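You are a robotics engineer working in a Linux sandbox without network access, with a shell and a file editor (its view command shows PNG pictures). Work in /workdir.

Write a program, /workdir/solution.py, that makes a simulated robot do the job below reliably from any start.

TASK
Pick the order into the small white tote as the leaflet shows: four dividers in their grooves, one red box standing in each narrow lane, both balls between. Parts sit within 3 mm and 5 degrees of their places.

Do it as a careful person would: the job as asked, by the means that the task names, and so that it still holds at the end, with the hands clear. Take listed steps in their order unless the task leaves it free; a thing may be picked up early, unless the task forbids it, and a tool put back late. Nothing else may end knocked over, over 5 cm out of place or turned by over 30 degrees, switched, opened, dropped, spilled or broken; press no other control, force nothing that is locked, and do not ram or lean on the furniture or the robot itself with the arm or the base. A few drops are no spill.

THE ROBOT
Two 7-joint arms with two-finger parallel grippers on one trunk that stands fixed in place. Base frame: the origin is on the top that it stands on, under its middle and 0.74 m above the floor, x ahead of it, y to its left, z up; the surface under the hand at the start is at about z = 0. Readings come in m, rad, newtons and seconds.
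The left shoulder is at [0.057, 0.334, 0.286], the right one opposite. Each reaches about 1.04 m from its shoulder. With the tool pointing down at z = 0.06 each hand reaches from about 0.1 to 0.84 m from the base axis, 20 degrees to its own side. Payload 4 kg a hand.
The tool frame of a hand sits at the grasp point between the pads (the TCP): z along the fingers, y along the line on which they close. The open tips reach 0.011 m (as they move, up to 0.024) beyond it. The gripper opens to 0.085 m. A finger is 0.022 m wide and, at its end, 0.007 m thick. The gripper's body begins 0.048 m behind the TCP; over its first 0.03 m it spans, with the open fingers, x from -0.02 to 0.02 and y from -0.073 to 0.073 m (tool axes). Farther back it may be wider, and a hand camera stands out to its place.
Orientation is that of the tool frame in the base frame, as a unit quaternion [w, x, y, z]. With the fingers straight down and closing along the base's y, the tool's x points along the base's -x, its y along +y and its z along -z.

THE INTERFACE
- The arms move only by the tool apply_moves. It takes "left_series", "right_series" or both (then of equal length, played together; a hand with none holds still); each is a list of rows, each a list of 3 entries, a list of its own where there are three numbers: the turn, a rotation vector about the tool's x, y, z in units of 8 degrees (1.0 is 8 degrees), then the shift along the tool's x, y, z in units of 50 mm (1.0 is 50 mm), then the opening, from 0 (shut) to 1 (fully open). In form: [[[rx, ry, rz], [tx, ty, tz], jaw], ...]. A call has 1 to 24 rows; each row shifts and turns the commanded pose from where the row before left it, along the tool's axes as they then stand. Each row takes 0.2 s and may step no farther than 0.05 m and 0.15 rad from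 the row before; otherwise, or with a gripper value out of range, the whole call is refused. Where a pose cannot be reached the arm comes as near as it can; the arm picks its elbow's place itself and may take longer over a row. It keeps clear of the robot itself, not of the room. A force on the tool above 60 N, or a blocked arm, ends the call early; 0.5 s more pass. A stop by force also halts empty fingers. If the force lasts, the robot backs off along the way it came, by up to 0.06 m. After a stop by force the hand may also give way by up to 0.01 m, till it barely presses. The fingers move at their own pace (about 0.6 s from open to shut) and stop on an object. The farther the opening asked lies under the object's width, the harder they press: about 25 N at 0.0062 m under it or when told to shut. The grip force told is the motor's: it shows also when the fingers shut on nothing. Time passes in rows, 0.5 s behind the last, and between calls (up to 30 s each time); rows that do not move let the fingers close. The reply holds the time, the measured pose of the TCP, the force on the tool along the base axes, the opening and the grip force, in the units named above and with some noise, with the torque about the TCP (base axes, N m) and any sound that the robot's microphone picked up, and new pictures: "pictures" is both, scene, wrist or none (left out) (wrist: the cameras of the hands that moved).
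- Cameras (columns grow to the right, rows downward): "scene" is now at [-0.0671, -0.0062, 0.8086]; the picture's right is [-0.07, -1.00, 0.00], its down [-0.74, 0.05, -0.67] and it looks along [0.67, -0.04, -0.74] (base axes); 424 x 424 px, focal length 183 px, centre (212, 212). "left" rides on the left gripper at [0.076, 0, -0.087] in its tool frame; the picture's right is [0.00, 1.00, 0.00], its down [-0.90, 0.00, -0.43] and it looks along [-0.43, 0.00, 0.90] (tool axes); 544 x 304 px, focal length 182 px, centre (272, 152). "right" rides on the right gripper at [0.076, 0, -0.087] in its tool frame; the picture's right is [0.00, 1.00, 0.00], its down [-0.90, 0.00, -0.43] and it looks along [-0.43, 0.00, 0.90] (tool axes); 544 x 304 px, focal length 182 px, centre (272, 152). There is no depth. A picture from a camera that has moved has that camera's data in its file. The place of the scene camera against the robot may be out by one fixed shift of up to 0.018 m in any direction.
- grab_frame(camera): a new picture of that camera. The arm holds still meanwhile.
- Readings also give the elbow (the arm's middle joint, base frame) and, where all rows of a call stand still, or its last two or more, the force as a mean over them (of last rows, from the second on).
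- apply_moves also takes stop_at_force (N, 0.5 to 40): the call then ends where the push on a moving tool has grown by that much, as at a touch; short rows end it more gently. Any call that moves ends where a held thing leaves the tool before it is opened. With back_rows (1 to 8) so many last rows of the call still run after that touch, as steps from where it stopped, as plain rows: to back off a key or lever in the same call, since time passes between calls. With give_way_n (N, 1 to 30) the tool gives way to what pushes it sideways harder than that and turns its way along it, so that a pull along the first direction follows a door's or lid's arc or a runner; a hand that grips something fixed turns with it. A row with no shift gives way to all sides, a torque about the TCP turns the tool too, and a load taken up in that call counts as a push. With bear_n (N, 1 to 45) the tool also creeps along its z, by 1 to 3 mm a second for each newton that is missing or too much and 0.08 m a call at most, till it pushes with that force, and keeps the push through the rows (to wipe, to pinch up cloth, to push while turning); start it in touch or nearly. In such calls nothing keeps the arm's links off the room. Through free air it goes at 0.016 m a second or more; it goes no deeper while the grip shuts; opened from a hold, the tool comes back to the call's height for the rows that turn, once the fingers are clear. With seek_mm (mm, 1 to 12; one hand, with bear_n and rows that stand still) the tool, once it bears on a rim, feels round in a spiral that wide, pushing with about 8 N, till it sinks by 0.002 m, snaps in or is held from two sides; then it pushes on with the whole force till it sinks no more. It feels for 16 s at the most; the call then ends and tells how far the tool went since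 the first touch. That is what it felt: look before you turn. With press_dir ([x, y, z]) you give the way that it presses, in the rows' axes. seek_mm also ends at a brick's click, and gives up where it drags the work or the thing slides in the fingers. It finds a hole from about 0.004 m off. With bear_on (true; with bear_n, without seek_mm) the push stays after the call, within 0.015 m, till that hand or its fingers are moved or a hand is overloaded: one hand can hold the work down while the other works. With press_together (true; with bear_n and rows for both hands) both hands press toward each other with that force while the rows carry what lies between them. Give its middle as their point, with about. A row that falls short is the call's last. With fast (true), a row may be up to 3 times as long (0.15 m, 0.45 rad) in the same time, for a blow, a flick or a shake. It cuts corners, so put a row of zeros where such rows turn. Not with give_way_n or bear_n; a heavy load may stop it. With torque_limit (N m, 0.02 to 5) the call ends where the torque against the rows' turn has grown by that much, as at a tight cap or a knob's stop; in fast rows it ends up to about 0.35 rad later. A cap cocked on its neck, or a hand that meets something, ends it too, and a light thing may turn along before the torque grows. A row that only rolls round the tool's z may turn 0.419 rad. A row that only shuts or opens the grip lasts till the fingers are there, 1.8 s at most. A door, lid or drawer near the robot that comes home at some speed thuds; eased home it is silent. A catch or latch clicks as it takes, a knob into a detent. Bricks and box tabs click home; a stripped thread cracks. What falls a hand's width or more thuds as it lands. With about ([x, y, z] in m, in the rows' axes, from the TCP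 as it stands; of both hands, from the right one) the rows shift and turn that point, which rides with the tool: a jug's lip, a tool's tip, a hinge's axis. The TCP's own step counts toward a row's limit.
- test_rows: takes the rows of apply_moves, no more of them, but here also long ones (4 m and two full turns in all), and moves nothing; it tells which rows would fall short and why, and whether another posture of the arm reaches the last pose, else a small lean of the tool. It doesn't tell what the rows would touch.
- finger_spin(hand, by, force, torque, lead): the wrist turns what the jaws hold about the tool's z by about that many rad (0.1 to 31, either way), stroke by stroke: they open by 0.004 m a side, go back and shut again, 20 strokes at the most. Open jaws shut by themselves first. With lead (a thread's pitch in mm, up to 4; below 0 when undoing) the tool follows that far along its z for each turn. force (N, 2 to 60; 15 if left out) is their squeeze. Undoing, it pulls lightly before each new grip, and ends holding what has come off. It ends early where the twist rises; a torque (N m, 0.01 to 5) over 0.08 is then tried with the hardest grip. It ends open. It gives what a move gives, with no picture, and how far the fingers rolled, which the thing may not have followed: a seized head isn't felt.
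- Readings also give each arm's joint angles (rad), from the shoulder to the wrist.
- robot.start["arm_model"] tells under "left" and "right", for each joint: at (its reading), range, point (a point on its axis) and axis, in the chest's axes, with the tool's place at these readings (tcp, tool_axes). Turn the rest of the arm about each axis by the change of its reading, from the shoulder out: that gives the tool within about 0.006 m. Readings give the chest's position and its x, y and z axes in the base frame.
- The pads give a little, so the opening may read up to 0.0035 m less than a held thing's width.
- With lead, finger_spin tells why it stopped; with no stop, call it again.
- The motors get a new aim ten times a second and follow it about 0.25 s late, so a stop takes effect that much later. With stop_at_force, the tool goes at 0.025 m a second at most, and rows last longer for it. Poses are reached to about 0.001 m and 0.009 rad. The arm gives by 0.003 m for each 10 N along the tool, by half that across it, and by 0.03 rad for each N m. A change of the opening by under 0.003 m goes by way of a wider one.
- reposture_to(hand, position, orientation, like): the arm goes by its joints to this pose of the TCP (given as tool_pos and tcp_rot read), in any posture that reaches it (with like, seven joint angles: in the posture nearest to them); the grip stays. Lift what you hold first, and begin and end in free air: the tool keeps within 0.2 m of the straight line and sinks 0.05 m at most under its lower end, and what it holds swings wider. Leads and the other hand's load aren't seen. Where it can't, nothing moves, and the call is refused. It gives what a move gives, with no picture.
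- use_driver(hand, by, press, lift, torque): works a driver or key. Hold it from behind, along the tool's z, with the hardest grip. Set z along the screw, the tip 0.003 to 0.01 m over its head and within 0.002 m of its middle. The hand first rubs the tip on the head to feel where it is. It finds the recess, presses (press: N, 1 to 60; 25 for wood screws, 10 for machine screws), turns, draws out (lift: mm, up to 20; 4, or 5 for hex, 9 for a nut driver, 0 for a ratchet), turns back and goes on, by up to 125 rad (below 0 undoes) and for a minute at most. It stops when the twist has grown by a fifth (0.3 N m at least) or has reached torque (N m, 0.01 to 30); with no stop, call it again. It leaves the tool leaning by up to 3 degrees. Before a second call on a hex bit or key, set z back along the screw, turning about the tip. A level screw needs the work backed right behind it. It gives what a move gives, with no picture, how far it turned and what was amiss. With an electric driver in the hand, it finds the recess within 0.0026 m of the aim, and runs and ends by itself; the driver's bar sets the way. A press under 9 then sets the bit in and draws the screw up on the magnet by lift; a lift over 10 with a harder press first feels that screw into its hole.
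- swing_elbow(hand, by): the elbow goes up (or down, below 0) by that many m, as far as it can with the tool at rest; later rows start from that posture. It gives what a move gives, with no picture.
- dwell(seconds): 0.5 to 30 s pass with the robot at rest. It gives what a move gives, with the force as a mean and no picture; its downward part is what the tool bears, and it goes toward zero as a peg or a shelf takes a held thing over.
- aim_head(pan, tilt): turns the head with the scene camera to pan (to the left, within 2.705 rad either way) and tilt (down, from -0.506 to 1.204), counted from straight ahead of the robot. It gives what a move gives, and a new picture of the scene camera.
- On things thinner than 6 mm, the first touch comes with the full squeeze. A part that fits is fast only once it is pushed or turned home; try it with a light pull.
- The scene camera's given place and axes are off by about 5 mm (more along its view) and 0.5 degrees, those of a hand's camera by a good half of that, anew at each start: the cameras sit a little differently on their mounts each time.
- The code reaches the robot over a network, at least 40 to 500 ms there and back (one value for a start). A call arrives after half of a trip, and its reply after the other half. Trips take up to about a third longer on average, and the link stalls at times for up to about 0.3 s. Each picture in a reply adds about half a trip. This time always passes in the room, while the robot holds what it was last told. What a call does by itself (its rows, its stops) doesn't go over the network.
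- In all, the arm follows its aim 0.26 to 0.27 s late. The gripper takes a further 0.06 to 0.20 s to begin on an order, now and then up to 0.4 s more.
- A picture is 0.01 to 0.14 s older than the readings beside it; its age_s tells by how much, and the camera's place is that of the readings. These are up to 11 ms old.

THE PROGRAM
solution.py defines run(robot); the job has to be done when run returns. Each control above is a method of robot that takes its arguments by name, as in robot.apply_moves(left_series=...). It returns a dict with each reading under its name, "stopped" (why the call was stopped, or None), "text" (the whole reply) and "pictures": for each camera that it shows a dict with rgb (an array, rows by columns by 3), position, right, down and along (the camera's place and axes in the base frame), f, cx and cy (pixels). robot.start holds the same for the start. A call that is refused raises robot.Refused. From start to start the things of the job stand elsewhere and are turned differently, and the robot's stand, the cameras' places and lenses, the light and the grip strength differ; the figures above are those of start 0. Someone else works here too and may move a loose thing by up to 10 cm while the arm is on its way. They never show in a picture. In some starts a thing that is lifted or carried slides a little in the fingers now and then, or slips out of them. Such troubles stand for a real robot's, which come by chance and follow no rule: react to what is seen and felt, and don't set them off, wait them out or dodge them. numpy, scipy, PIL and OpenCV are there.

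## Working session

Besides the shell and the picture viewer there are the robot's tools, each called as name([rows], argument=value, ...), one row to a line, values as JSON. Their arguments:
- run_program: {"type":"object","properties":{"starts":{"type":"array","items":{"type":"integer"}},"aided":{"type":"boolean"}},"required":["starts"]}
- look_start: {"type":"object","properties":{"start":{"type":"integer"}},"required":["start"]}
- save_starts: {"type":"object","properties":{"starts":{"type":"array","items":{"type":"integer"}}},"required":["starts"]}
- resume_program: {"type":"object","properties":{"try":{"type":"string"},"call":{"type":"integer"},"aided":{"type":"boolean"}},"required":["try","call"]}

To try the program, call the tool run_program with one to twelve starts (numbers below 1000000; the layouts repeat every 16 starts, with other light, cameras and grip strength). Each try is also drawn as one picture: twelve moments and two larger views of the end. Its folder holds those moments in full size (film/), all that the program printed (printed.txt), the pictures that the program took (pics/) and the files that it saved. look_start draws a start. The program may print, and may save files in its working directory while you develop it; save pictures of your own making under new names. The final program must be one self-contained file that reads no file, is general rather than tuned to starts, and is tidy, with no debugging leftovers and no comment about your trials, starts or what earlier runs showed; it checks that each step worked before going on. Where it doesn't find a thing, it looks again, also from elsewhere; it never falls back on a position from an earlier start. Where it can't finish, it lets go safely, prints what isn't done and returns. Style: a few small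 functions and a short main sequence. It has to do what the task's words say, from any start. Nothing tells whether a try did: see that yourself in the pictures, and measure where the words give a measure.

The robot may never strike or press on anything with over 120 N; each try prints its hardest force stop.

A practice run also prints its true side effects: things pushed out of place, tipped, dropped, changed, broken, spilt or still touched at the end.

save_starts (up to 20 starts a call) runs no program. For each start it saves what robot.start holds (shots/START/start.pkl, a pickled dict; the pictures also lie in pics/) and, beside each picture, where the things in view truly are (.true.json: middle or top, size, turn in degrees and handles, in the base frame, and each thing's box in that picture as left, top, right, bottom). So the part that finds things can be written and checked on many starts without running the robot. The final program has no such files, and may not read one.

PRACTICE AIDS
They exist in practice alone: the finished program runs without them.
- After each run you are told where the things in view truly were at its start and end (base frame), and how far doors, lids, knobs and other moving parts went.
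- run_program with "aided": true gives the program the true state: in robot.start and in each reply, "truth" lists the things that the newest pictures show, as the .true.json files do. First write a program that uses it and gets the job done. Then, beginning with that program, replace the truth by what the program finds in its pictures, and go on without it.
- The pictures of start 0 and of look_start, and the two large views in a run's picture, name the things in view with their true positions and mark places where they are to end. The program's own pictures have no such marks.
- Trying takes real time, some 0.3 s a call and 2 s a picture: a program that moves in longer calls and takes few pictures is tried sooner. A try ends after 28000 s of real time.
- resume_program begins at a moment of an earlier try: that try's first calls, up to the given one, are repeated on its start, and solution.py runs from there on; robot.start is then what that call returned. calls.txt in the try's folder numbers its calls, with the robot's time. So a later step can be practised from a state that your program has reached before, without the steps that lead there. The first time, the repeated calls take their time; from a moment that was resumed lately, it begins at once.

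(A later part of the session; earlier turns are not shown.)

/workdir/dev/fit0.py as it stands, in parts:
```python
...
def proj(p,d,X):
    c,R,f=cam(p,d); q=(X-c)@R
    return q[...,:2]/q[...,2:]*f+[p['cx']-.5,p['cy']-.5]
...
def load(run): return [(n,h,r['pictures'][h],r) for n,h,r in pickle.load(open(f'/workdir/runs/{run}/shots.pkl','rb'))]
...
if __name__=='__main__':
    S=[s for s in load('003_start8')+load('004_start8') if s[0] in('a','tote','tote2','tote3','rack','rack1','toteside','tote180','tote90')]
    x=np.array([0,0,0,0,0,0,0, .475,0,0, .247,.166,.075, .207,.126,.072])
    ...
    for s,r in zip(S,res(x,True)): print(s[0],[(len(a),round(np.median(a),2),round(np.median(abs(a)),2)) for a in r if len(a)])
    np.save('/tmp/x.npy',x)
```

View /tmp/b.png

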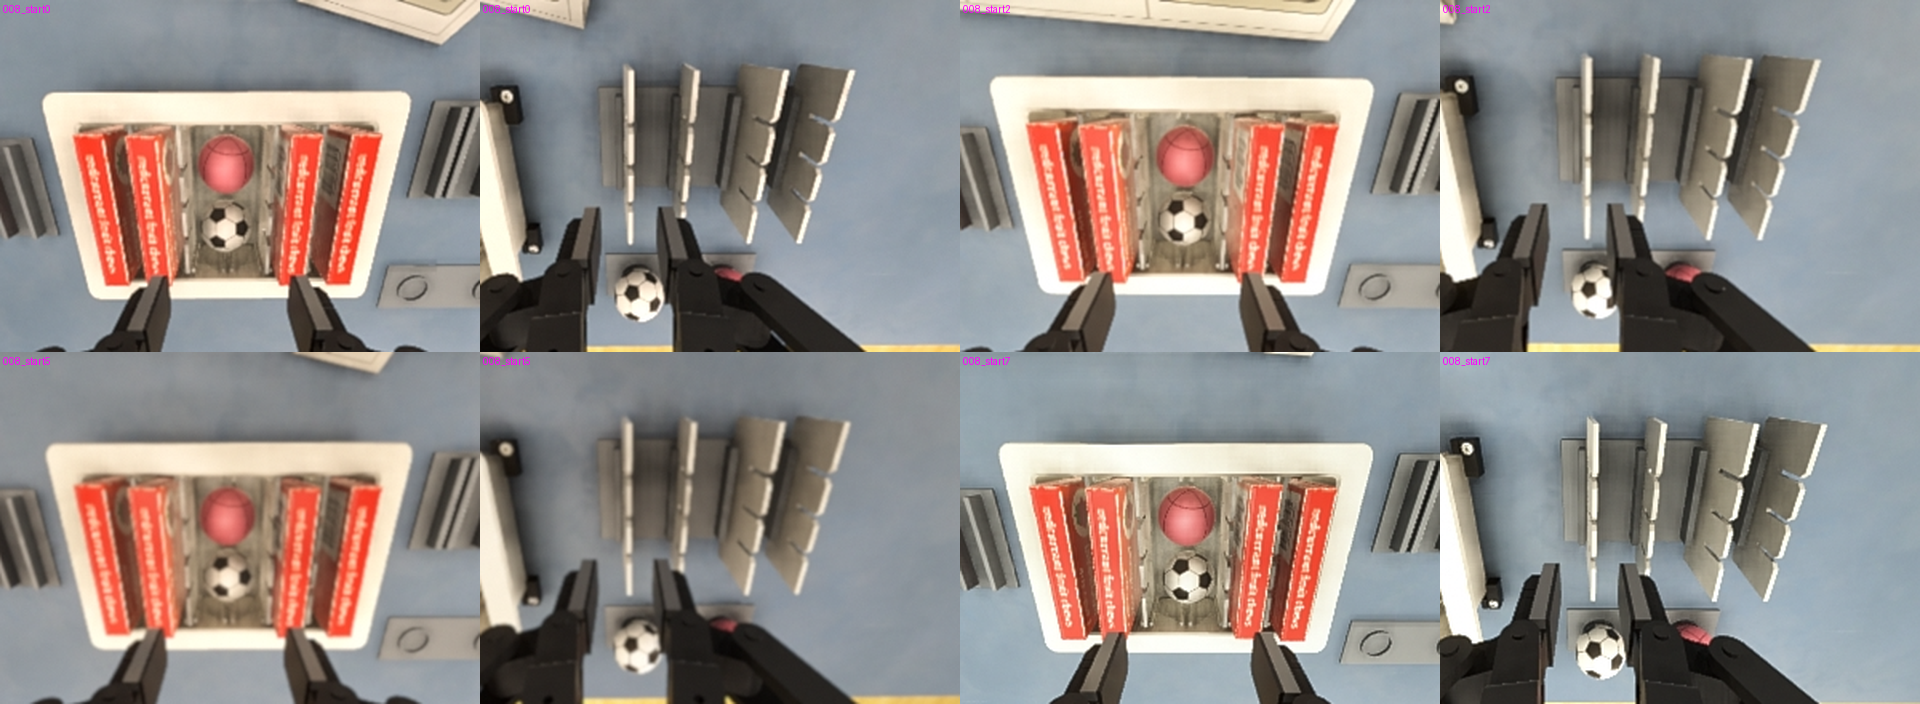

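View /tmp/a.png

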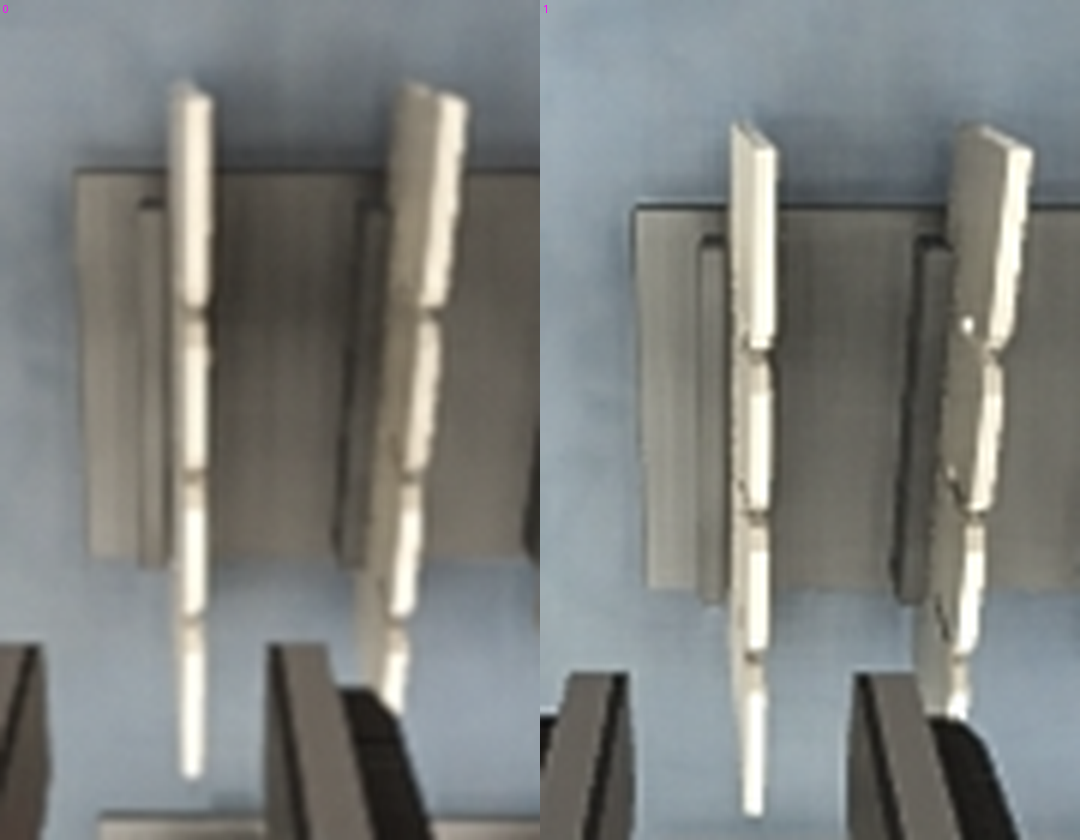

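```bash
cd /workdir; cat > dev/p1_vision.py <<'E'
"""Packs the order into the small white tote: four dividers, four red boxes and two balls.

Lengths are in metres and angles in radians. A part's own axes are x along its length,
y through its thickness and z up its height. The tote's x runs along its lanes.
"""
from collections import namedtuple

import cv2
import numpy as np
from scipy.ndimage import map_coordinates
from scipy.optimize import least_squares
from scipy.spatial.transform import Rotation

X, Y, Z = np.eye(3)
DEG = np.pi / 180


# ---------------------------------------------------------------- geometry

def turn(vector):
    return Rotation.from_rotvec(vector).as_matrix()


def unit(vectors):
    return vectors / np.linalg.norm(vectors, axis=-1, keepdims=True)


class Pose(namedtuple("Pose", "position axes")):
    def at(self, points):
        return self.position + np.asarray(points) @ self.axes.T

    def local(self, points):
        return (np.asarray(points) - self.position) @ self.axes

    def nudged(self, change):
        """Shifted by change[:3] and turned by change[3:], both in its own axes."""
        return Pose(self.at(change[:3]), self.axes @ turn(change[3:]))

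    @property
    def heading(self):
        return np.arctan2(self.axes[1, 0], self.axes[0, 0])


def upright(position, heading):
    return Pose(np.array(position, float), turn(heading * Z))


def rectangle(length, width, z, x=0.0, corner=0.0, spacing=0.005):
    """Points round a level rectangle: one row of [point, outward, tangent] for each."""
    rows = []
    for out, along, half, span in ((X, Y, length / 2, width), (Y, X, width / 2, length)):
        count = max(2, round(span / spacing))
        for share in (np.arange(count) + 0.5) / count - 0.5:
            for side in (1, -1):
                point = side * half * out + share * (span - 2 * corner) * along + [x, 0, z]
                rows.append([point, side * out, along])
    return np.array(rows)


def circle(radius, count=48):
    angles = np.arange(count) * 2 * np.pi / count
    out = np.c_[np.cos(angles), np.sin(angles), 0 * angles]
    return np.stack([radius * out, out, np.cross(Z, out)], axis=1)


# ---------------------------------------------------------------- the things

def whiteness(rgb):
    return np.log(rgb.min(axis=2) + 40)


def redness(rgb):
    red, green, blue = rgb.transpose(2, 0, 1)
    return np.clip((red - np.maximum(green, blue)) / (red + 30), 0, 0.6)


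def pinkness(rgb):
    red, green, blue = rgb.transpose(2, 0, 1)
    return np.clip(np.minimum(red - green, 8 * (blue - green) + 0.9 * (red - green)) / (red + 30), 0, 0.4)


Kind = namedtuple("Kind", "name size tone outline")

RIM_Z, FLOOR_Z, BALL_RADIUS = 0.075, 0.005, 0.025
TOTE = Kind("tote", (0.166, 0.247, 0.075), whiteness, np.vstack([
    rectangle(0.166, 0.247, RIM_Z, corner=0.012),
    rectangle(0.126, 0.207, RIM_Z - 0.0017, corner=0.008) * [[1], [-1], [1]]]))
DIVIDER = Kind("divider", (0.124, 0.003, 0.062), whiteness, np.vstack([
    rectangle(length, 0.003, 0.031, x=side * x, corner=0.001)
    for x, length in ((0.014, 0.023), (0.04625, 0.0315)) for side in (1, -1)]))
BOX = Kind("red box", (0.115, 0.020, 0.090), redness, rectangle(0.115, 0.020, 0.045, corner=0.002, spacing=0.004))
FOOTBALL = Kind("football", (0.05, 0.05, 0.05), whiteness, circle(BALL_RADIUS))
PINK_BALL = Kind("pink ball", (0.05, 0.05, 0.05), pinkness, circle(BALL_RADIUS))


def is_ball(kind):
    return kind is FOOTBALL or kind is PINK_BALL


# ---------------------------------------------------------------- seeing

class View:
    """A picture and its camera. mount corrects the camera's given place and axes."""

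    def __init__(self, picture, mount=np.zeros(6)):
        axes = Rotation.from_matrix(np.transpose([picture[k] for k in ("right", "down", "along")]))
        self.given = Pose(np.array(picture["position"], float), axes.as_matrix())
        self.camera = self.given.nudged(mount)
        self.focal, self.centre = picture["f"], np.array([picture["cx"], picture["cy"]]) - 0.5
        self.rgb = cv2.GaussianBlur(np.asarray(picture["rgb"], np.float32), (0, 0), 0.6)

    def project(self, points):
        local = self.camera.local(points)
        return local[..., :2] / np.maximum(local[..., 2:], 1e-3) * self.focal + self.centre

    def sample(self, image, pixels):
        """The image at these pixels; NaN outside of it."""
        return map_coordinates(image, [pixels[..., 1], pixels[..., 0]], order=1, cval=np.nan)


def outline_in(view, kind, pose):
    """A thing's outline in the base frame, as points, outward directions and tangents."""
    points, out, along = kind.outline.transpose(1, 0, 2)
    if is_ball(kind):
        sight = view.camera.position - pose.position
        across = unit(np.cross(sight, view.camera.axes[:, 1]))
        pose = Pose(pose.position, np.c_[across, np.cross(unit(sight), across), unit(sight)])
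        points = points / np.sqrt(1 - BALL_RADIUS ** 2 / (sight @ sight))
    return pose.at(points), out @ pose.axes.T, along @ pose.axes.T


def find_edges(view, kind, pose, reach):
    """Looks across the outline for where the thing's tone falls off: pixels, normals, found."""
    points, out, along = outline_in(view, kind, pose)
    pixels = view.project(points)
    normals = unit(view.project(points + 0.001 * along) - pixels)[:, ::-1] * [1, -1]
    normals *= np.sign(np.sum((view.project(points + 0.001 * out) - pixels) * normals, axis=1))[:, None]
    steps = np.arange(-reach - 0.5, reach + 0.6, 0.25)
    lines = pixels[:, None] + steps[:, None] * normals[:, None]
    profiles = view.sample(kind.tone(view.rgb), lines)
    fall = np.nan_to_num(profiles[:, :-4] - profiles[:, 4:])
    best = fall.argmax(axis=1)
    rows, inner = np.arange(len(best)), best.clip(1, fall.shape[1] - 2)
    before, peak, after = (fall[rows, inner + k] for k in (-1, 0, 1))
    offset = steps[inner + 2] + 0.125 * (before - after) / np.minimum(before - 2 * peak + after, -1e-6)
    found = (peak > 0.03) & (best == inner) & np.isfinite(profiles).all(axis=1)
    if kind is TOTE:
        found &= view.sample(whiteness(view.rgb), lines).min(axis=1) > np.log(45 + 40)
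    return pixels + offset[:, None] * normals, normals, found


LEVEL = np.array([0.02, 0.02, 1e-5, 1e-5, 1e-5, 0.2])
MOUNT_PLAY = np.array([0.003, 0.003, 0.003, 0.006, 0.006, 0.006])


def fit(views, kind, pose, play=LEVEL, reaches=(5, 3, 2), mount=None):
    """Lays the outline on the edges in the views: the pose, and the share of the outline seen.

    play tells how far each of the pose's six ways may be off. With mount, the correction
    of the views' camera is fitted as well, and is left in that array.
    """
    def misses(values):
        placed = pose.nudged(values[:6] * play)
        result = []
        for view, (pixels, normals, found) in zip(views, edges):
            if mount is not None:
                mount[:] = values[6:] * MOUNT_PLAY
                view.camera = view.given.nudged(mount)
            drawn = view.project(outline_in(view, kind, placed)[0])
            result.append(np.sum((drawn - pixels) * normals, axis=1)[found])
        return np.concatenate(result + [0.2 * values])

    values = np.zeros(6 if mount is None else 12)
    for reach in reaches:
        edges = [find_edges(view, kind, pose.nudged(values[:6] * play), reach) for view in views]
        values = least_squares(misses, values, loss="cauchy", f_scale=0.15 * reach).x
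        left = misses(values)[:-len(values)]
    return pose.nudged(values[:6] * play), np.sum(np.abs(left) < 0.7) / len(views) / len(kind.outline)


def spot(views, kind, middle, span=0.3, cell=0.0015, depth=0.002, count=6):
    """The likeliest upright poses within span of middle, and at its height: [(score, pose)]."""
    steps = np.arange(-span, span, cell)
    points, out, _ = kind.outline[::1 + len(kind.outline) // 80].transpose(1, 0, 2)
    grid = middle + steps[:, None, None] * X + steps[None, :, None] * Y + points[0, 2] * Z
    plan = np.min([view.sample(kind.tone(view.rgb), view.project(grid)) for view in views], axis=0)
    pad = int(max(kind.size) / cell)
    plan = np.pad(plan, pad, constant_values=np.nan)

    def shifted(image, offset):
        i, j = np.round(offset[:2] / cell).astype(int) + pad
        return image[i:i + len(steps), j:j + len(steps)]

    best, headings = np.zeros((2, len(steps), len(steps)), np.float32)
    for heading in [0] if is_ball(kind) else np.arange(0, np.pi, 2 * cell / max(kind.size) * 1.5):
        axes, score, falls = turn(heading * Z), 0, {}
        for point, normal in zip(points @ axes.T, out @ axes.T):
            if tuple(normal) not in falls:
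                i, j = np.round(normal[:2] * depth / cell).astype(int)
                fall = np.roll(plan, (i, j), (0, 1)) - np.roll(plan, (-i, -j), (0, 1))
                falls[tuple(normal)] = np.nan_to_num(fall / 0.2).clip(-1, 1) / len(points)
            score = score + shifted(falls[tuple(normal)], point)
        headings[score > best] = heading
        best = np.maximum(best, score)
    found = []
    for _ in range(count):
        i, j = np.unravel_index(best.argmax(), best.shape)
        pose = upright(middle + [steps[i], steps[j], 0], headings[i, j])
        found.append((float(best[i, j]), pose))
        best[(np.abs(pose.local(grid)[..., :2]) < np.array(kind.size[:2]) / 2 + 0.01).all(axis=2)] = 0
    return found
E
cat > dev/t_tote.py <<'E'
exec(open('/workdir/dev/p1_vision.py').read())
import pickle,json,glob,time
np.set_printoptions(suppress=True,precision=1)
for d in sorted(glob.glob('/workdir/shots/*'),key=lambda s:int(s.split('/')[-1])):
    st=pickle.load(open(d+'/start.pkl','rb')); tr=[t for t in json.load(open(d+'/pics/000_scene.true.json'))['things'] if 'tote' in t['name']][0]
    t0=time.time()
    f=spot([View(st['pictures']['scene'])],TOTE,np.array([.45,0,0]),span=.5,cell=.004,depth=.006,count=2)
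    print(d.split('/')[-1],round(f[0][0],2),round(f[1][0],2),(f[0][1].position-tr['centre'])[:2]*1000,round((f[0][1].heading/DEG-tr['yaw'])%180-90,1),round(time.time()-t0,1))
E
python dev/t_tote.py
```

```text
0 1.0 0.65 [-13.   8.] 0.0 0.8
1 1.0 0.69 [ -9. -16.] 0.0 0.6
2 1.0 0.7 [  1. -10.] 0.0 0.7
3 1.0 0.63 [13. -6.] 0.0 0.8
4 1.0 0.73 [  7. -12.] 0.0 0.8
5 1.0 0.61 [ -9. -10.] 0.0 0.8
6 0.81 0.63 [11.  2.] -1.4 0.7
7 1.0 0.77 [11.  0.] 0.0 0.7
8 1.0 0.64 [-1. -4.] 0.0 0.7
9 1.0 0.73 [ 7. -4.] 0.0 0.7
10 1.0 0.69 [ 7. 12.] 0.0 0.7
11 1.0 0.67 [ -1. -16.] 0.0 0.8
12 1.0 0.64 [  7. -16.] 0.0 0.7
13 0.99 0.79 [-9.  0.] 0.0 0.8
14 1.0 0.69 [-1. 12.] 0.0 0.8
15 1.0 0.58 [  3. -32.] 0.0 0.6
16 0.98 0.61 [23. 12.] 0.0 0.7
19 1.0 0.66 [25. -6.] 0.0 0.8
22 0.8 0.63 [-13.   2.] -1.4 0.8
35 1.0 0.63 [1. 2.] 0.0 1.3
38 0.81 0.62 [-17.  -2.] -1.4 0.8
54 0.78 0.62 [ 7. 22.] -1.4 0.8
70 0.82 0.63 [15.  6.] 1.4 0.7
86 0.8 0.57 [ 75. -14.] 86.8 0.6
```

```bash
cd /workdir; python - <<'E'
s=open('dev/p1_vision.py').read()
s=s.replace("""        for share in (np.arange(count) + 0.5) / count - 0.5:
            for side in (1, -1):
""","""        for side in (1, -1):
            for share in (np.arange(count) + 0.5) / count - 0.5:
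""")
open('dev/p1_vision.py','w').write(s)
E
python dev/t_tote.py; python - <<'E'
import sys; sys.path.insert(0,'/workdir/dev')
from fit0 import *
S={s[0]:s for s in load('003_start8')}; print(S.keys())
S.update({s[0]:s for s in load('004_start8')})
x=np.load('/tmp/x.npy'); d=x[:7]
out=[]
for name,y in (('rack90',.209),('rack1',.251),('rack1',.299)):
    p=S[name][2]; k=10
    u=np.arange(-70,70,1/k); v=np.arange(-5,68,1/k)
    Xg=np.array([.44,y,.067])+u[None,:,None]*np.array([1e-3,0,0])+v[:,None,None]*np.array([0,0,-1e-3])
    q=proj(p,d,Xg).astype(np.float32); im=cv2.remap(p['rgb'],q[...,0],q[...,1],cv2.INTER_CUBIC)
    for a in range(-70,70,5):
        cv2.line(im,((a+70)*k,0),((a+70)*k,25),(255,0,0)); cv2.putText(im,str(a),((a+70)*k+2,14),0,.4,(255,0,0))
    for a in range(0,68,10): cv2.putText(im,'-'+str(a),(0,(a+5)*k+4),0,.4,(255,0,0))
    out.append(im)
cv2.imwrite('/tmp/a.png',cv2.resize(np.vstack(out[:2])[...,::-1],None,fx=.7,fy=.7))
E
```

```text
0 0.94 0.41 [-9. 16.] 0.0 0.6
1 0.92 0.39 [ -5. -12.] 0.0 0.6
2 0.92 0.41 [ 1. -2.] 0.0 0.7
3 0.9 0.41 [13. -2.] 0.0 0.9
4 0.91 0.53 [11. -4.] 0.0 0.9
5 0.9 0.43 [-9. -6.] 0.0 0.7
6 0.89 0.45 [11.  2.] -1.4 0.7
7 0.91 0.56 [15.  8.] 0.0 0.7
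8 0.87 0.38 [-1.  0.] 0.0 0.6
9 0.89 0.43 [ 7. -4.] 0.0 0.6
10 0.87 0.39 [ 7. 12.] 0.0 0.7
11 0.87 0.4 [ -5. -12.] 0.0 0.8
12 0.93 0.48 [  7. -12.] 0.0 0.7
13 0.89 0.59 [-13.   0.] 0.0 0.9
14 0.9 0.47 [-1. 12.] 0.0 0.8
15 0.93 0.5 [  3. -28.] 0.0 0.7
16 0.86 0.48 [23. 16.] 0.0 0.7
19 0.9 0.44 [25. -2.] 0.0 0.7
22 0.88 0.37 [-9.  2.] 1.4 0.6
35 0.92 0.4 [ 1. 10.] 0.0 0.8
38 0.9 0.36 [-17.  -2.] 1.4 0.8
54 0.87 0.41 [ 7. 18.] -1.4 0.7
70 0.91 0.42 [19.  6.] -1.4 0.6
86 0.88 0.4 [ 19. -10.] -1.4 0.8
dict_keys(['a', 'tote', 'tote2', 'tote3', 'rack', 'rack1', 'balls', 'rackside', 'toteside', 'leaf', 'leaf2', 'leaf3', 'boxes', 'boxes1'])
```

View /tmp/a.png

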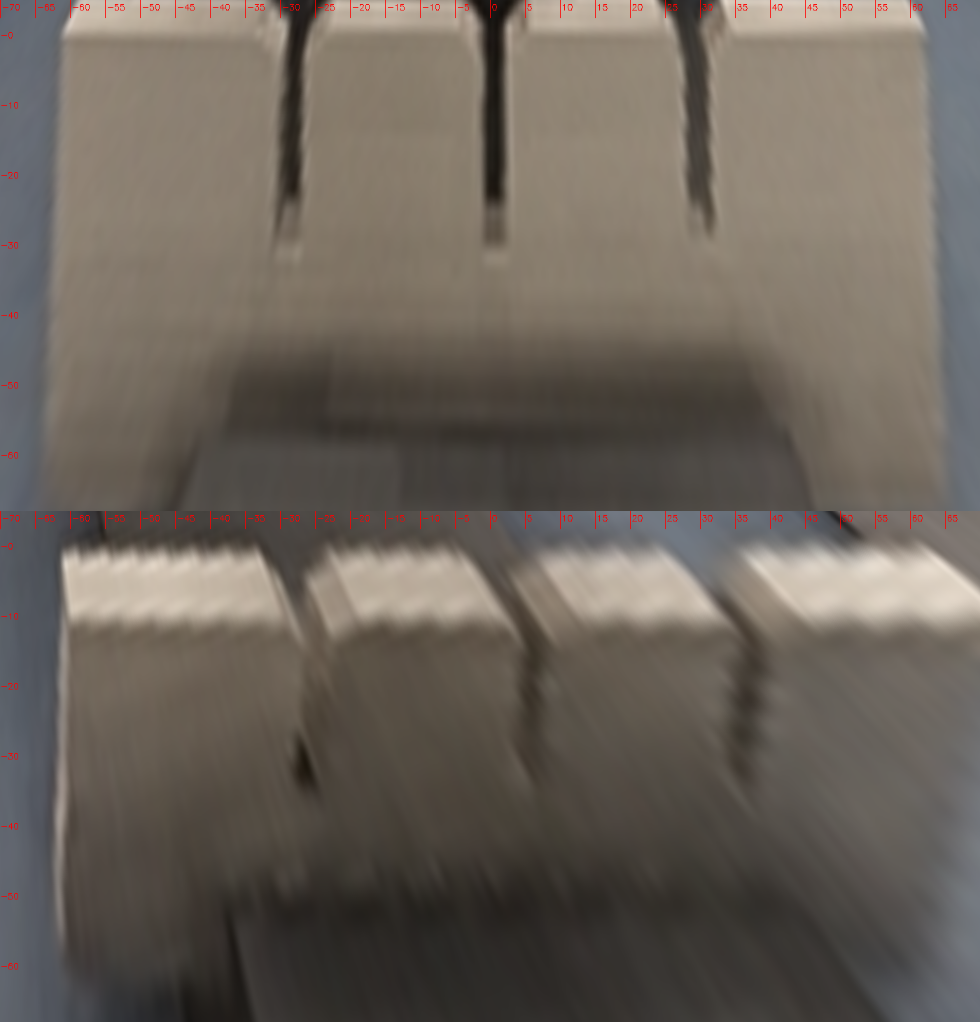

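```bash
cd /workdir; python - <<'E'
s=open('dev/p1_vision.py').read()
a=s.index('DIVIDER = Kind'); b=s.index('BOX = Kind')
s=s[:a]+'DIVIDER = Kind("divider", (0.124, 0.003, 0.062), whiteness, rectangle(0.124, 0.003, 0.031, corner=0.001, spacing=0.004))\n'+s[b:]
s=s.replace("def rectangle(length, width, z, x=0.0, corner","def rectangle(length, width, z, corner").replace("+ [x, 0, z]","+ z * Z").replace("count = max(2, round","count = max(3, round")
open('dev/p1_vision.py','w').write(s)
E
cat > dev/p2_hand.py <<'E'


# ---------------------------------------------------------------- the hands

class Slipped(Exception):
    """The part is no longer between the fingers."""


class Failed(Exception):
    """A step cannot be done."""


def pointing_down(heading):
    return turn(heading * Z) @ np.diag([1.0, -1.0, -1.0])


def tip_reach(opening):
    """How far the fingertips stand beyond the TCP at this opening."""
    return 0.056 * np.sqrt(1 - (opening / 0.112 - 0.09) ** 2) - 0.032


class Hand:
    FULL = 0.085
    CAMERA = np.array([0.076, 0.0, -0.087])

    def __init__(self, robot, side):
        self.robot, self.side = robot, side
        self.sign = 1 if side == "left" else -1
        self.shoulder = np.array([0.057, self.sign * 0.334, 0.286])
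        self.mount, self.calibrated = np.zeros(6), False
        self.opening, self.held_width = self.FULL, None
        self.read(robot.start)
        self.axes = self.pose.axes

    def read(self, reply):
        w, x, y, z = reply[self.side + "_tcp_rot"]
        self.pose = Pose(np.array(reply[self.side + "_tool_pos"]), Rotation.from_quat([x, y, z, w]).as_matrix())
        self.width = reply[self.side + "_grip_width"]
        self.roll = reply[self.side + "_joint angles"][6]

    def rows(self, position, axes, step):
        """Rows of a straight move. The wrist rolls the way that keeps it off its stops."""
        change = self.axes.T @ axes
        side = np.cross(Z, change[:, 2])
        swing = side / max(np.linalg.norm(side), 1e-9) * np.arctan2(np.linalg.norm(side), change[2, 2])
        twist = Pose(0, turn(-swing) @ change).heading
        if abs(twist) > 1:
            twist = min(twist + np.array([0, 2, -2]) * np.pi, key=lambda t: abs(self.roll + self.sign * t))
        shift = position - self.pose.position
        count = int(max(np.linalg.norm(shift) / step, np.hypot(np.linalg.norm(swing), twist) / 0.13)) + 1
        path = [self.axes @ turn(swing * t) @ turn(twist * t * Z) for t in np.linspace(0, 1, count + 1)]
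        return [[(Rotation.from_matrix(a.T @ b).as_rotvec() / (8 * DEG)).tolist(),
                 (shift @ a / count / 0.05).tolist(), self.opening / self.FULL]
                for a, b in zip(path, path[1:])]

    def move(self, position, axes=None, step=0.04, touch=None):
        """Goes straight to the pose. False if it met something or fell short."""
        axes = self.axes if axes is None else axes
        rows = self.rows(np.asarray(position, float), axes, step)
        guard = {"stop_at_force": touch} if touch else {}
        for first in range(0, len(rows), 24):
            reply = self.robot.apply_moves(**{self.side + "_series": rows[first:first + 24]}, **guard)
            self.read(reply)
            if reply["stopped"]:
                break
        askew = Rotation.from_matrix(axes.T @ self.pose.axes).magnitude() > 2 * DEG
        felt = "as much as was asked" in (reply["stopped"] or "")
        self.axes = self.pose.axes if askew or (reply["stopped"] and not felt) else axes
        if self.held_width and (self.width < self.held_width / 2 or "left the tool" in (reply["stopped"] or "")):
            self.held_width = None
            raise Slipped
        return not reply["stopped"] and not askew and "out of reach" not in reply["text"]

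    def settle(self, position, axes=None, within=0.0007, **how):
        """Moves, and corrects what is left over."""
        for _ in range(4):
            if not self.move(position, axes, **how):
                return False
            if np.linalg.norm(self.pose.position - position) < within:
                break
        return True

    def rise(self, height, **how):
        return self.pose.position[2] > height or self.move([*self.pose.position[:2], height], **how)

    def set_jaws(self, opening):
        self.opening, self.held_width = min(opening, self.FULL), None
        self.move(self.pose.position)

    def grip(self, width):
        """Shuts on a part of this width, and tells whether that is what it holds."""
        self.set_jaws(max(0.0, width - 0.012))
        if width / 2 < self.width < width + 0.003 and self.width > width - 0.005:
            self.held_width = width
        return self.held_width is not None

    def easy(self, heading, period=np.pi):
        """The tool pointing down, at this heading or the like of it that the wrist takes best."""
        neutral = Pose(0, self.axes).heading + self.sign * self.roll
        return pointing_down(heading + period * np.round((neutral - heading) / period))

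    def look(self):
        return View(self.robot.grab_frame(camera=self.side)["pictures"][self.side], self.mount)

    def look_at(self, point, distance, axes):
        """Takes a picture from this far above the point, which shows clear of the fingers."""
        position = point + axes @ (distance * np.array([0.15, 0, -1]) - self.CAMERA)
        self.rise(position[2] - 0.05)
        self.move(position, axes)
        return self.look()

    def park(self):
        rest = np.array([0.45, self.sign * 0.45, 0.33])
        if np.linalg.norm(self.pose.position - rest) > 0.02:
            self.rise(rest[2] - 0.02)
            self.move(rest, self.easy(0.0, 2 * np.pi))
E
cat > dev/p3_job.py <<'E'


# ---------------------------------------------------------------- the job

LOOKOUTS = [(0.03, 0.27), (0.03, -0.27), (0.15, 0.27), (0.15, -0.27), (0.15, 0.0), (0.0, 0.42), (0.0, -0.42)]


class Packer:
    def __init__(self, robot):
        self.robot = robot
        self.hands = [Hand(robot, "left"), Hand(robot, "right")]
        self.tote = None
        self.sighted = {}

    def hand_for(self, *points):
        """The hand that reaches these points best; the other one gets out of its way."""
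        hand, other = sorted(self.hands, key=lambda h: max(np.linalg.norm((p - h.shoulder)[:2]) for p in points))
        other.park()
        if not hand.calibrated:
            self.calibrate(hand)
        return hand

    def find_tote(self):
        for pan in (None, 0.0, 0.6, -0.6):
            reply = self.robot.start if pan is None else self.robot.aim_head(pan=pan, tilt=0.9)
            view = View(reply["pictures"]["scene"])
            score, tote = spot([view], TOTE, 0.45 * X, span=0.55, cell=0.004, depth=0.006, count=1)[0]
            if score > 0.7:
                self.tote = tote if tote.axes[:, 0] @ tote.position > 0 else tote.nudged([0, 0, 0, 0, 0, np.pi])
                return
            for hand in self.hands:
                hand.park()
        raise Failed("the tote is not to be seen")

    def calibrate(self, hand):
        """Finds how the hand's camera sits, and where the tote is, from several looks at the rim."""
        hand.set_jaws(Hand.FULL)
        hand.rise(0.3)
        heading = self.tote.heading
        views = [hand.look_at(self.tote.at([0, hand.sign * 0.08, RIM_Z]), 0.3, hand.easy(heading, 2 * np.pi))]
        self.relocate_tote(views[0])
        for y, distance, twist in ((0, 0.24, 50), (0, 0.24, -90), (-0.06, 0.2, 0)):
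            axes = hand.easy(heading + hand.sign * twist * DEG, 2 * np.pi)
            views.append(hand.look_at(self.tote.at([0, hand.sign * y, RIM_Z]), distance, axes))
        self.tote, seen = fit(views, TOTE, self.tote, mount=hand.mount)
        if seen < 0.35:
            raise Failed("the tote's rim cannot be made out")
        hand.calibrated = True

    def relocate_tote(self, view):
        score, tote = spot([view], TOTE, self.tote.position, span=0.27, cell=0.003, depth=0.005, count=1)[0]
        if score < 0.35:
            raise Failed("the tote is not where it was seen")
        self.tote = tote if tote.axes[:, 0] @ self.tote.axes[:, 0] > 0 else tote.nudged([0, 0, 0, 0, 0, np.pi])
        self.tote = fit([view], TOTE, self.tote)[0]

    def track_tote(self, view):
        tote, seen = fit([view], TOTE, self.tote)
        if seen > 0.2:
            self.tote = tote
        else:
            self.relocate_tote(view)

    def in_tote(self, point):
        return bool(np.all(np.abs(self.tote.local(point)[:2]) < np.array(TOTE.size[:2]) / 2))

    def survey(self, kind, lookout):
        """Rough poses of the parts of this kind round the lookout, nearest to the tote first."""
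        middle = self.tote.at([*lookout, FLOOR_Z + kind.size[2] / 2])
        hand = self.hand_for(middle)
        hand.set_jaws(Hand.FULL)
        views = [hand.look_at(middle + y * self.tote.axes[:, 1], 0.33, hand.easy(self.tote.heading)) for y in (-0.07, 0.07)]
        poses = [pose for score, pose in spot(views, kind, middle, span=0.24) if score > 0.5 and not self.in_tote(pose.position)]
        return sorted(poses, key=lambda pose: np.linalg.norm(pose.position - self.tote.position))

    def inspect(self, hand, kind, guess):
        """The part's exact pose from close by, or None if it is not there."""
        top = guess.position + kind.size[2] / 2 * Z
        if is_ball(kind):
            axes = hand.easy(self.tote.heading)
            views = [hand.look_at(top + y * axes[:, 1], 0.2, axes) for y in (0.04, 0)]
            pose, seen = fit(views, kind, guess, play=np.array([0.02, 0.02, 0.004, 1e-5, 1e-5, 1e-5]))
        else:
            axes = hand.easy(guess.heading)
            pose, seen = fit([hand.look_at(top + 0.027 * axes[:, 0], 0.2, axes)], kind, guess)
        return pose if seen > 0.5 else None

    def find(self, kind, place):
        """A part of this kind outside the tote, and the hand to take it to the place."""
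        for lookout in [None] + LOOKOUTS:
            if lookout:
                self.sighted[kind.name] = self.survey(kind, lookout)
            while self.sighted.get(kind.name):
                guess = self.sighted[kind.name].pop(0)
                hand = self.hand_for(guess.position, place)
                pose = self.inspect(hand, kind, guess)
                if pose:
                    return hand, pose
        raise Failed(f"no {kind.name} is to be found")

    def pick(self, hand, kind, pose):
        """Grips a standing part from above: its middle in the tool's axes, or None."""
        width = kind.size[1]
        axes = hand.easy(self.tote.heading if is_ball(kind) else pose.heading)
        grasp = pose.position + (kind.size[2] / 2 - GRIP_DEPTH[kind.name] + tip_reach(width)) * Z
        hand.set_jaws(width + 0.02)
        above = grasp + (GRIP_DEPTH[kind.name] + 0.01) * Z
        if hand.settle(above, axes, within=0.001) and hand.settle(grasp, step=0.01, touch=5) and hand.grip(width):
            return hand.pose.local(pose.position) * [1, 0, 1]
        hand.set_jaws(width + 0.02)
        hand.rise(above[2])
        return None

    def put(self, hand, kind, held, place):
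        """Carries the held part to its place in the tote, and lets go once it is down."""
        def tool_at(lift=0.0, aside=(0, 0)):
            return self.tote.at(place + [*aside, lift]) - axes @ held

        axes = hand.axes
        clear = (0.095 if is_ball(kind) else RIM_Z) + 0.02 - FLOOR_Z
        hand.rise(tool_at(clear)[2], step=0.02)
        axes = hand.easy(self.tote.heading)
        hand.move(tool_at(clear), axes)
        for aside in ((0, 0), (0, 0), (0, 0.0015), (0, -0.0015), (0.002, 0), (-0.002, 0)):
            self.track_tote(hand.look())
            axes = hand.easy(self.tote.heading)
            hand.settle(tool_at(clear - 0.005, aside), axes)
            if self.lower(hand, kind, lambda lift: tool_at(lift, aside)):
                hand.set_jaws(kind.size[1] + 0.004)
                hand.rise(tool_at(clear)[2], step=0.02)
                return
            hand.rise(tool_at(clear)[2], step=0.02)
        raise Failed(f"the {kind.name} does not go in")

    def lower(self, hand, kind, tool_at):
        if is_ball(kind):
            lift = 0.069 + tip_reach(kind.size[1]) - tool_at(0)[2]
            return hand.settle(tool_at(lift), step=0.01, touch=4)
        stage = 0.072 if kind is DIVIDER else 0.012
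        if hand.settle(tool_at(stage), step=0.005, touch=4):
            hand.move(tool_at(-0.004), step=0.005, touch=4)
        return hand.pose.position[2] < tool_at(0.025)[2]

    def pack(self, kind, x, y):
        place = np.array([x, y, FLOOR_Z + kind.size[2] / 2])
        for _ in range(4):
            hand, pose = self.find(kind, self.tote.at(place))
            held = self.pick(hand, kind, pose)
            if held is None:
                self.sighted[kind.name].insert(0, pose)
                continue
            try:
                return self.put(hand, kind, held, place)
            except Slipped:
                hand.set_jaws(Hand.FULL)
                hand.rise(0.25)
                raise Failed(f"the {kind.name} slipped out")
        raise Failed(f"the {kind.name} cannot be picked up")

    def clear_hands(self):
        for hand in self.hands:
            hand.park()


GRIP_DEPTH = {"divider": 0.031, "red box": 0.019, "football": 0.037, "pink ball": 0.037}


def run(robot):
    packer = Packer(robot)
    try:
        packer.find_tote()
        for y in (-0.07, -0.035, 0.035, 0.07):
            packer.pack(DIVIDER, 0, y)
        for y in (0.0875, 0.0525, -0.0525, -0.0875):
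            packer.pack(BOX, 0, y)
        packer.pack(FOOTBALL, 0.029, 0)
        packer.pack(PINK_BALL, -0.029, 0)
    except Failed as failure:
        print("Not done:", failure)
    packer.clear_hands()
E
cat > dev/wrap.py <<'E'


# ======== development logging only ========
import pickle as _pk, functools as _ft, traceback as _tb, time as _tm
np.set_printoptions(suppress=True, precision=1, linewidth=200)
_log = open("log.txt", "w"); _S = {"truth": {}, "t": 0, "pics": [], "elbow": 1, "force": 0}
def _say(*a, out=False):
    print("%6.1f" % _S["t"], *a, file=_log, flush=True)
    if out: print("%6.1f" % _S["t"], *a)
class _Spy:
    def __init__(s, r): s.r = r; s.start = r.start; s.Refused = r.Refused; s.note(r.start, "start")
    def note(s, rep, name):
        _S["t"] = rep.get("time_s", _S["t"])
        if rep.get("truth") is not None: _S["truth"] = rep["truth"]
        for side in ("left", "right"):
            if side + "_elbow" in rep: _S["elbow"] = min(_S["elbow"], rep[side + "_elbow"][2])
        if "left_tool_pos" in rep: _S["state"] = {k: v for k, v in rep.items() if k not in ("pictures", "truth", "text")}
        extra = [l for l in (rep.get("text") or "").split("\n") if l and not l.startswith(("left_", "right_", "time_s", "chest", "head", "left joints", "right joints"))]
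        if name != "grab_frame" and name != "start" and extra:
            e = " | ".join(extra); _say("   TEXT", e[:260] if "as much as was asked" not in e else "touch", out="as much as was asked" not in e)
        if name in ("grab_frame", "aim_head"):
            for cam, p in rep["pictures"].items():
                _S["pics"].append({"cam": cam, "pic": p, "truth": rep.get("truth"), "t": _S["t"], "state": _S.get("state")})
            _say("   pic", len(_S["pics"]) - 1, cam)
    def __getattr__(s, name):
        def call(**k):
            rep = getattr(s.r, name)(**k)
            if name != "test_rows": s.note(rep, name)
            return rep
        return call
def _near(kind, pose):
    key = {"pink ball": "toy ball"}.get(kind.name, kind.name)
    c = [t for t in _S["truth"] if key in t["name"]]
    if not c: return ""
    t = min(c, key=lambda t: np.linalg.norm((pose.position - t["centre"])[:2]))
    return "err %s yaw %.1f tilt %s" % ((pose.position - t["centre"] + (0.038 * Z if kind is TOTE else 0)) * 1000, (pose.heading / DEG - t["yaw"] + 45) % 90 - 45, t["tilt"])
_fit, _spot, _move = fit, spot, Hand.move
def fit(views, kind, pose, **k):
    r = _fit(views, kind, pose, **k)
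    _say("fit", kind.name, r[0].position * 1000, "%.2f" % (r[0].heading / DEG), "seen %.2f" % r[1], "moved", (r[0].position - pose.position) * 1000, _near(kind, r[0]), *([k["mount"] * 1000] if k.get("mount") is not None else []))
    return r
def spot(views, kind, middle, **k):
    t0 = _tm.process_time(); r = _spot(views, kind, middle, **k)
    _say("spot", kind.name, "%.1fs" % (_tm.process_time() - t0), [(round(s, 2), *np.round(p.position[:2] * 1000).astype(int).tolist(), round(p.heading / DEG)) for s, p in r])
    return r
def _lmove(s, position, axes=None, **k):
    try: return _move(s, position, axes, **k)
    finally:
        st = _S["state"]; _say("  ", s.side[0], np.array(position) * 1000, "err", (s.pose.position - position) * 1000, "w %.1f" % (s.width * 1000), "j7 %.2f" % s.roll, "F", np.array(st[s.side + "_force"]), k.get("touch") or "")
Hand.move = _lmove
def _state(tag):
    tr = _S["truth"]; T = [t for t in tr if "tote" in t["name"]]
    if not T or _S.get("packer") is None or _S["packer"].tote is None: return
    tote = upright(np.array(T[0]["centre"]) * [1, 1, 0], _S["packer"].tote.heading)
    _say(tag, [(t["name"][-7:].strip(), *np.round(tote.local(t["centre"]) * 1000).astype(int).tolist(), round(t["yaw"] - tote.heading / DEG), t["tilt"]) for t in tr if "tote" not in t["name"] and "leaf" not in t["name"]], out=True)
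_init = Packer.__init__
def _linit(s, robot): _S["packer"] = s; _init(s, robot)
Packer.__init__ = _linit
_run = run
def run(robot):
    try: _run(_Spy(robot))
    except Exception: print(_tb.format_exc()[-900:])
    try:
        p = _S["packer"]; h = p.hand_for(p.tote.position); h.set_jaws(0.085)
        h.look_at(p.tote.position, 0.4, h.easy(p.tote.heading)); _state("END"); h.park()
    except Exception: print(_tb.format_exc()[-300:])
    _say("min elbow", _S["elbow"], out=True)
    _pk.dump(_S["pics"], open("pics.pkl", "wb"))
E
cat > dev/build.sh <<'E'
#!/bin/bash
cd /workdir/dev; cat p?_*.py > clean.py
if [ "$1" = clean ]; then cp clean.py ../solution.py; else cat clean.py $1 wrap.py > ../solution.py; fi
python -m pyflakes clean.py 2>/dev/null; python -c "import ast;ast.parse(open('/workdir/solution.py').read())"; wc -l clean.py
E
chmod +x dev/build.sh; dev/build.sh; python - <<'E'
import json
print({t['name'] for t in json.load(open('/workdir/shots/0/pics/000_scene.true.json'))['things']})
E
```

```text
505 clean.py
{'toy ball', 'toy football', 'small order tote', 'leaflet', 'short divider', 'small red box'}
```

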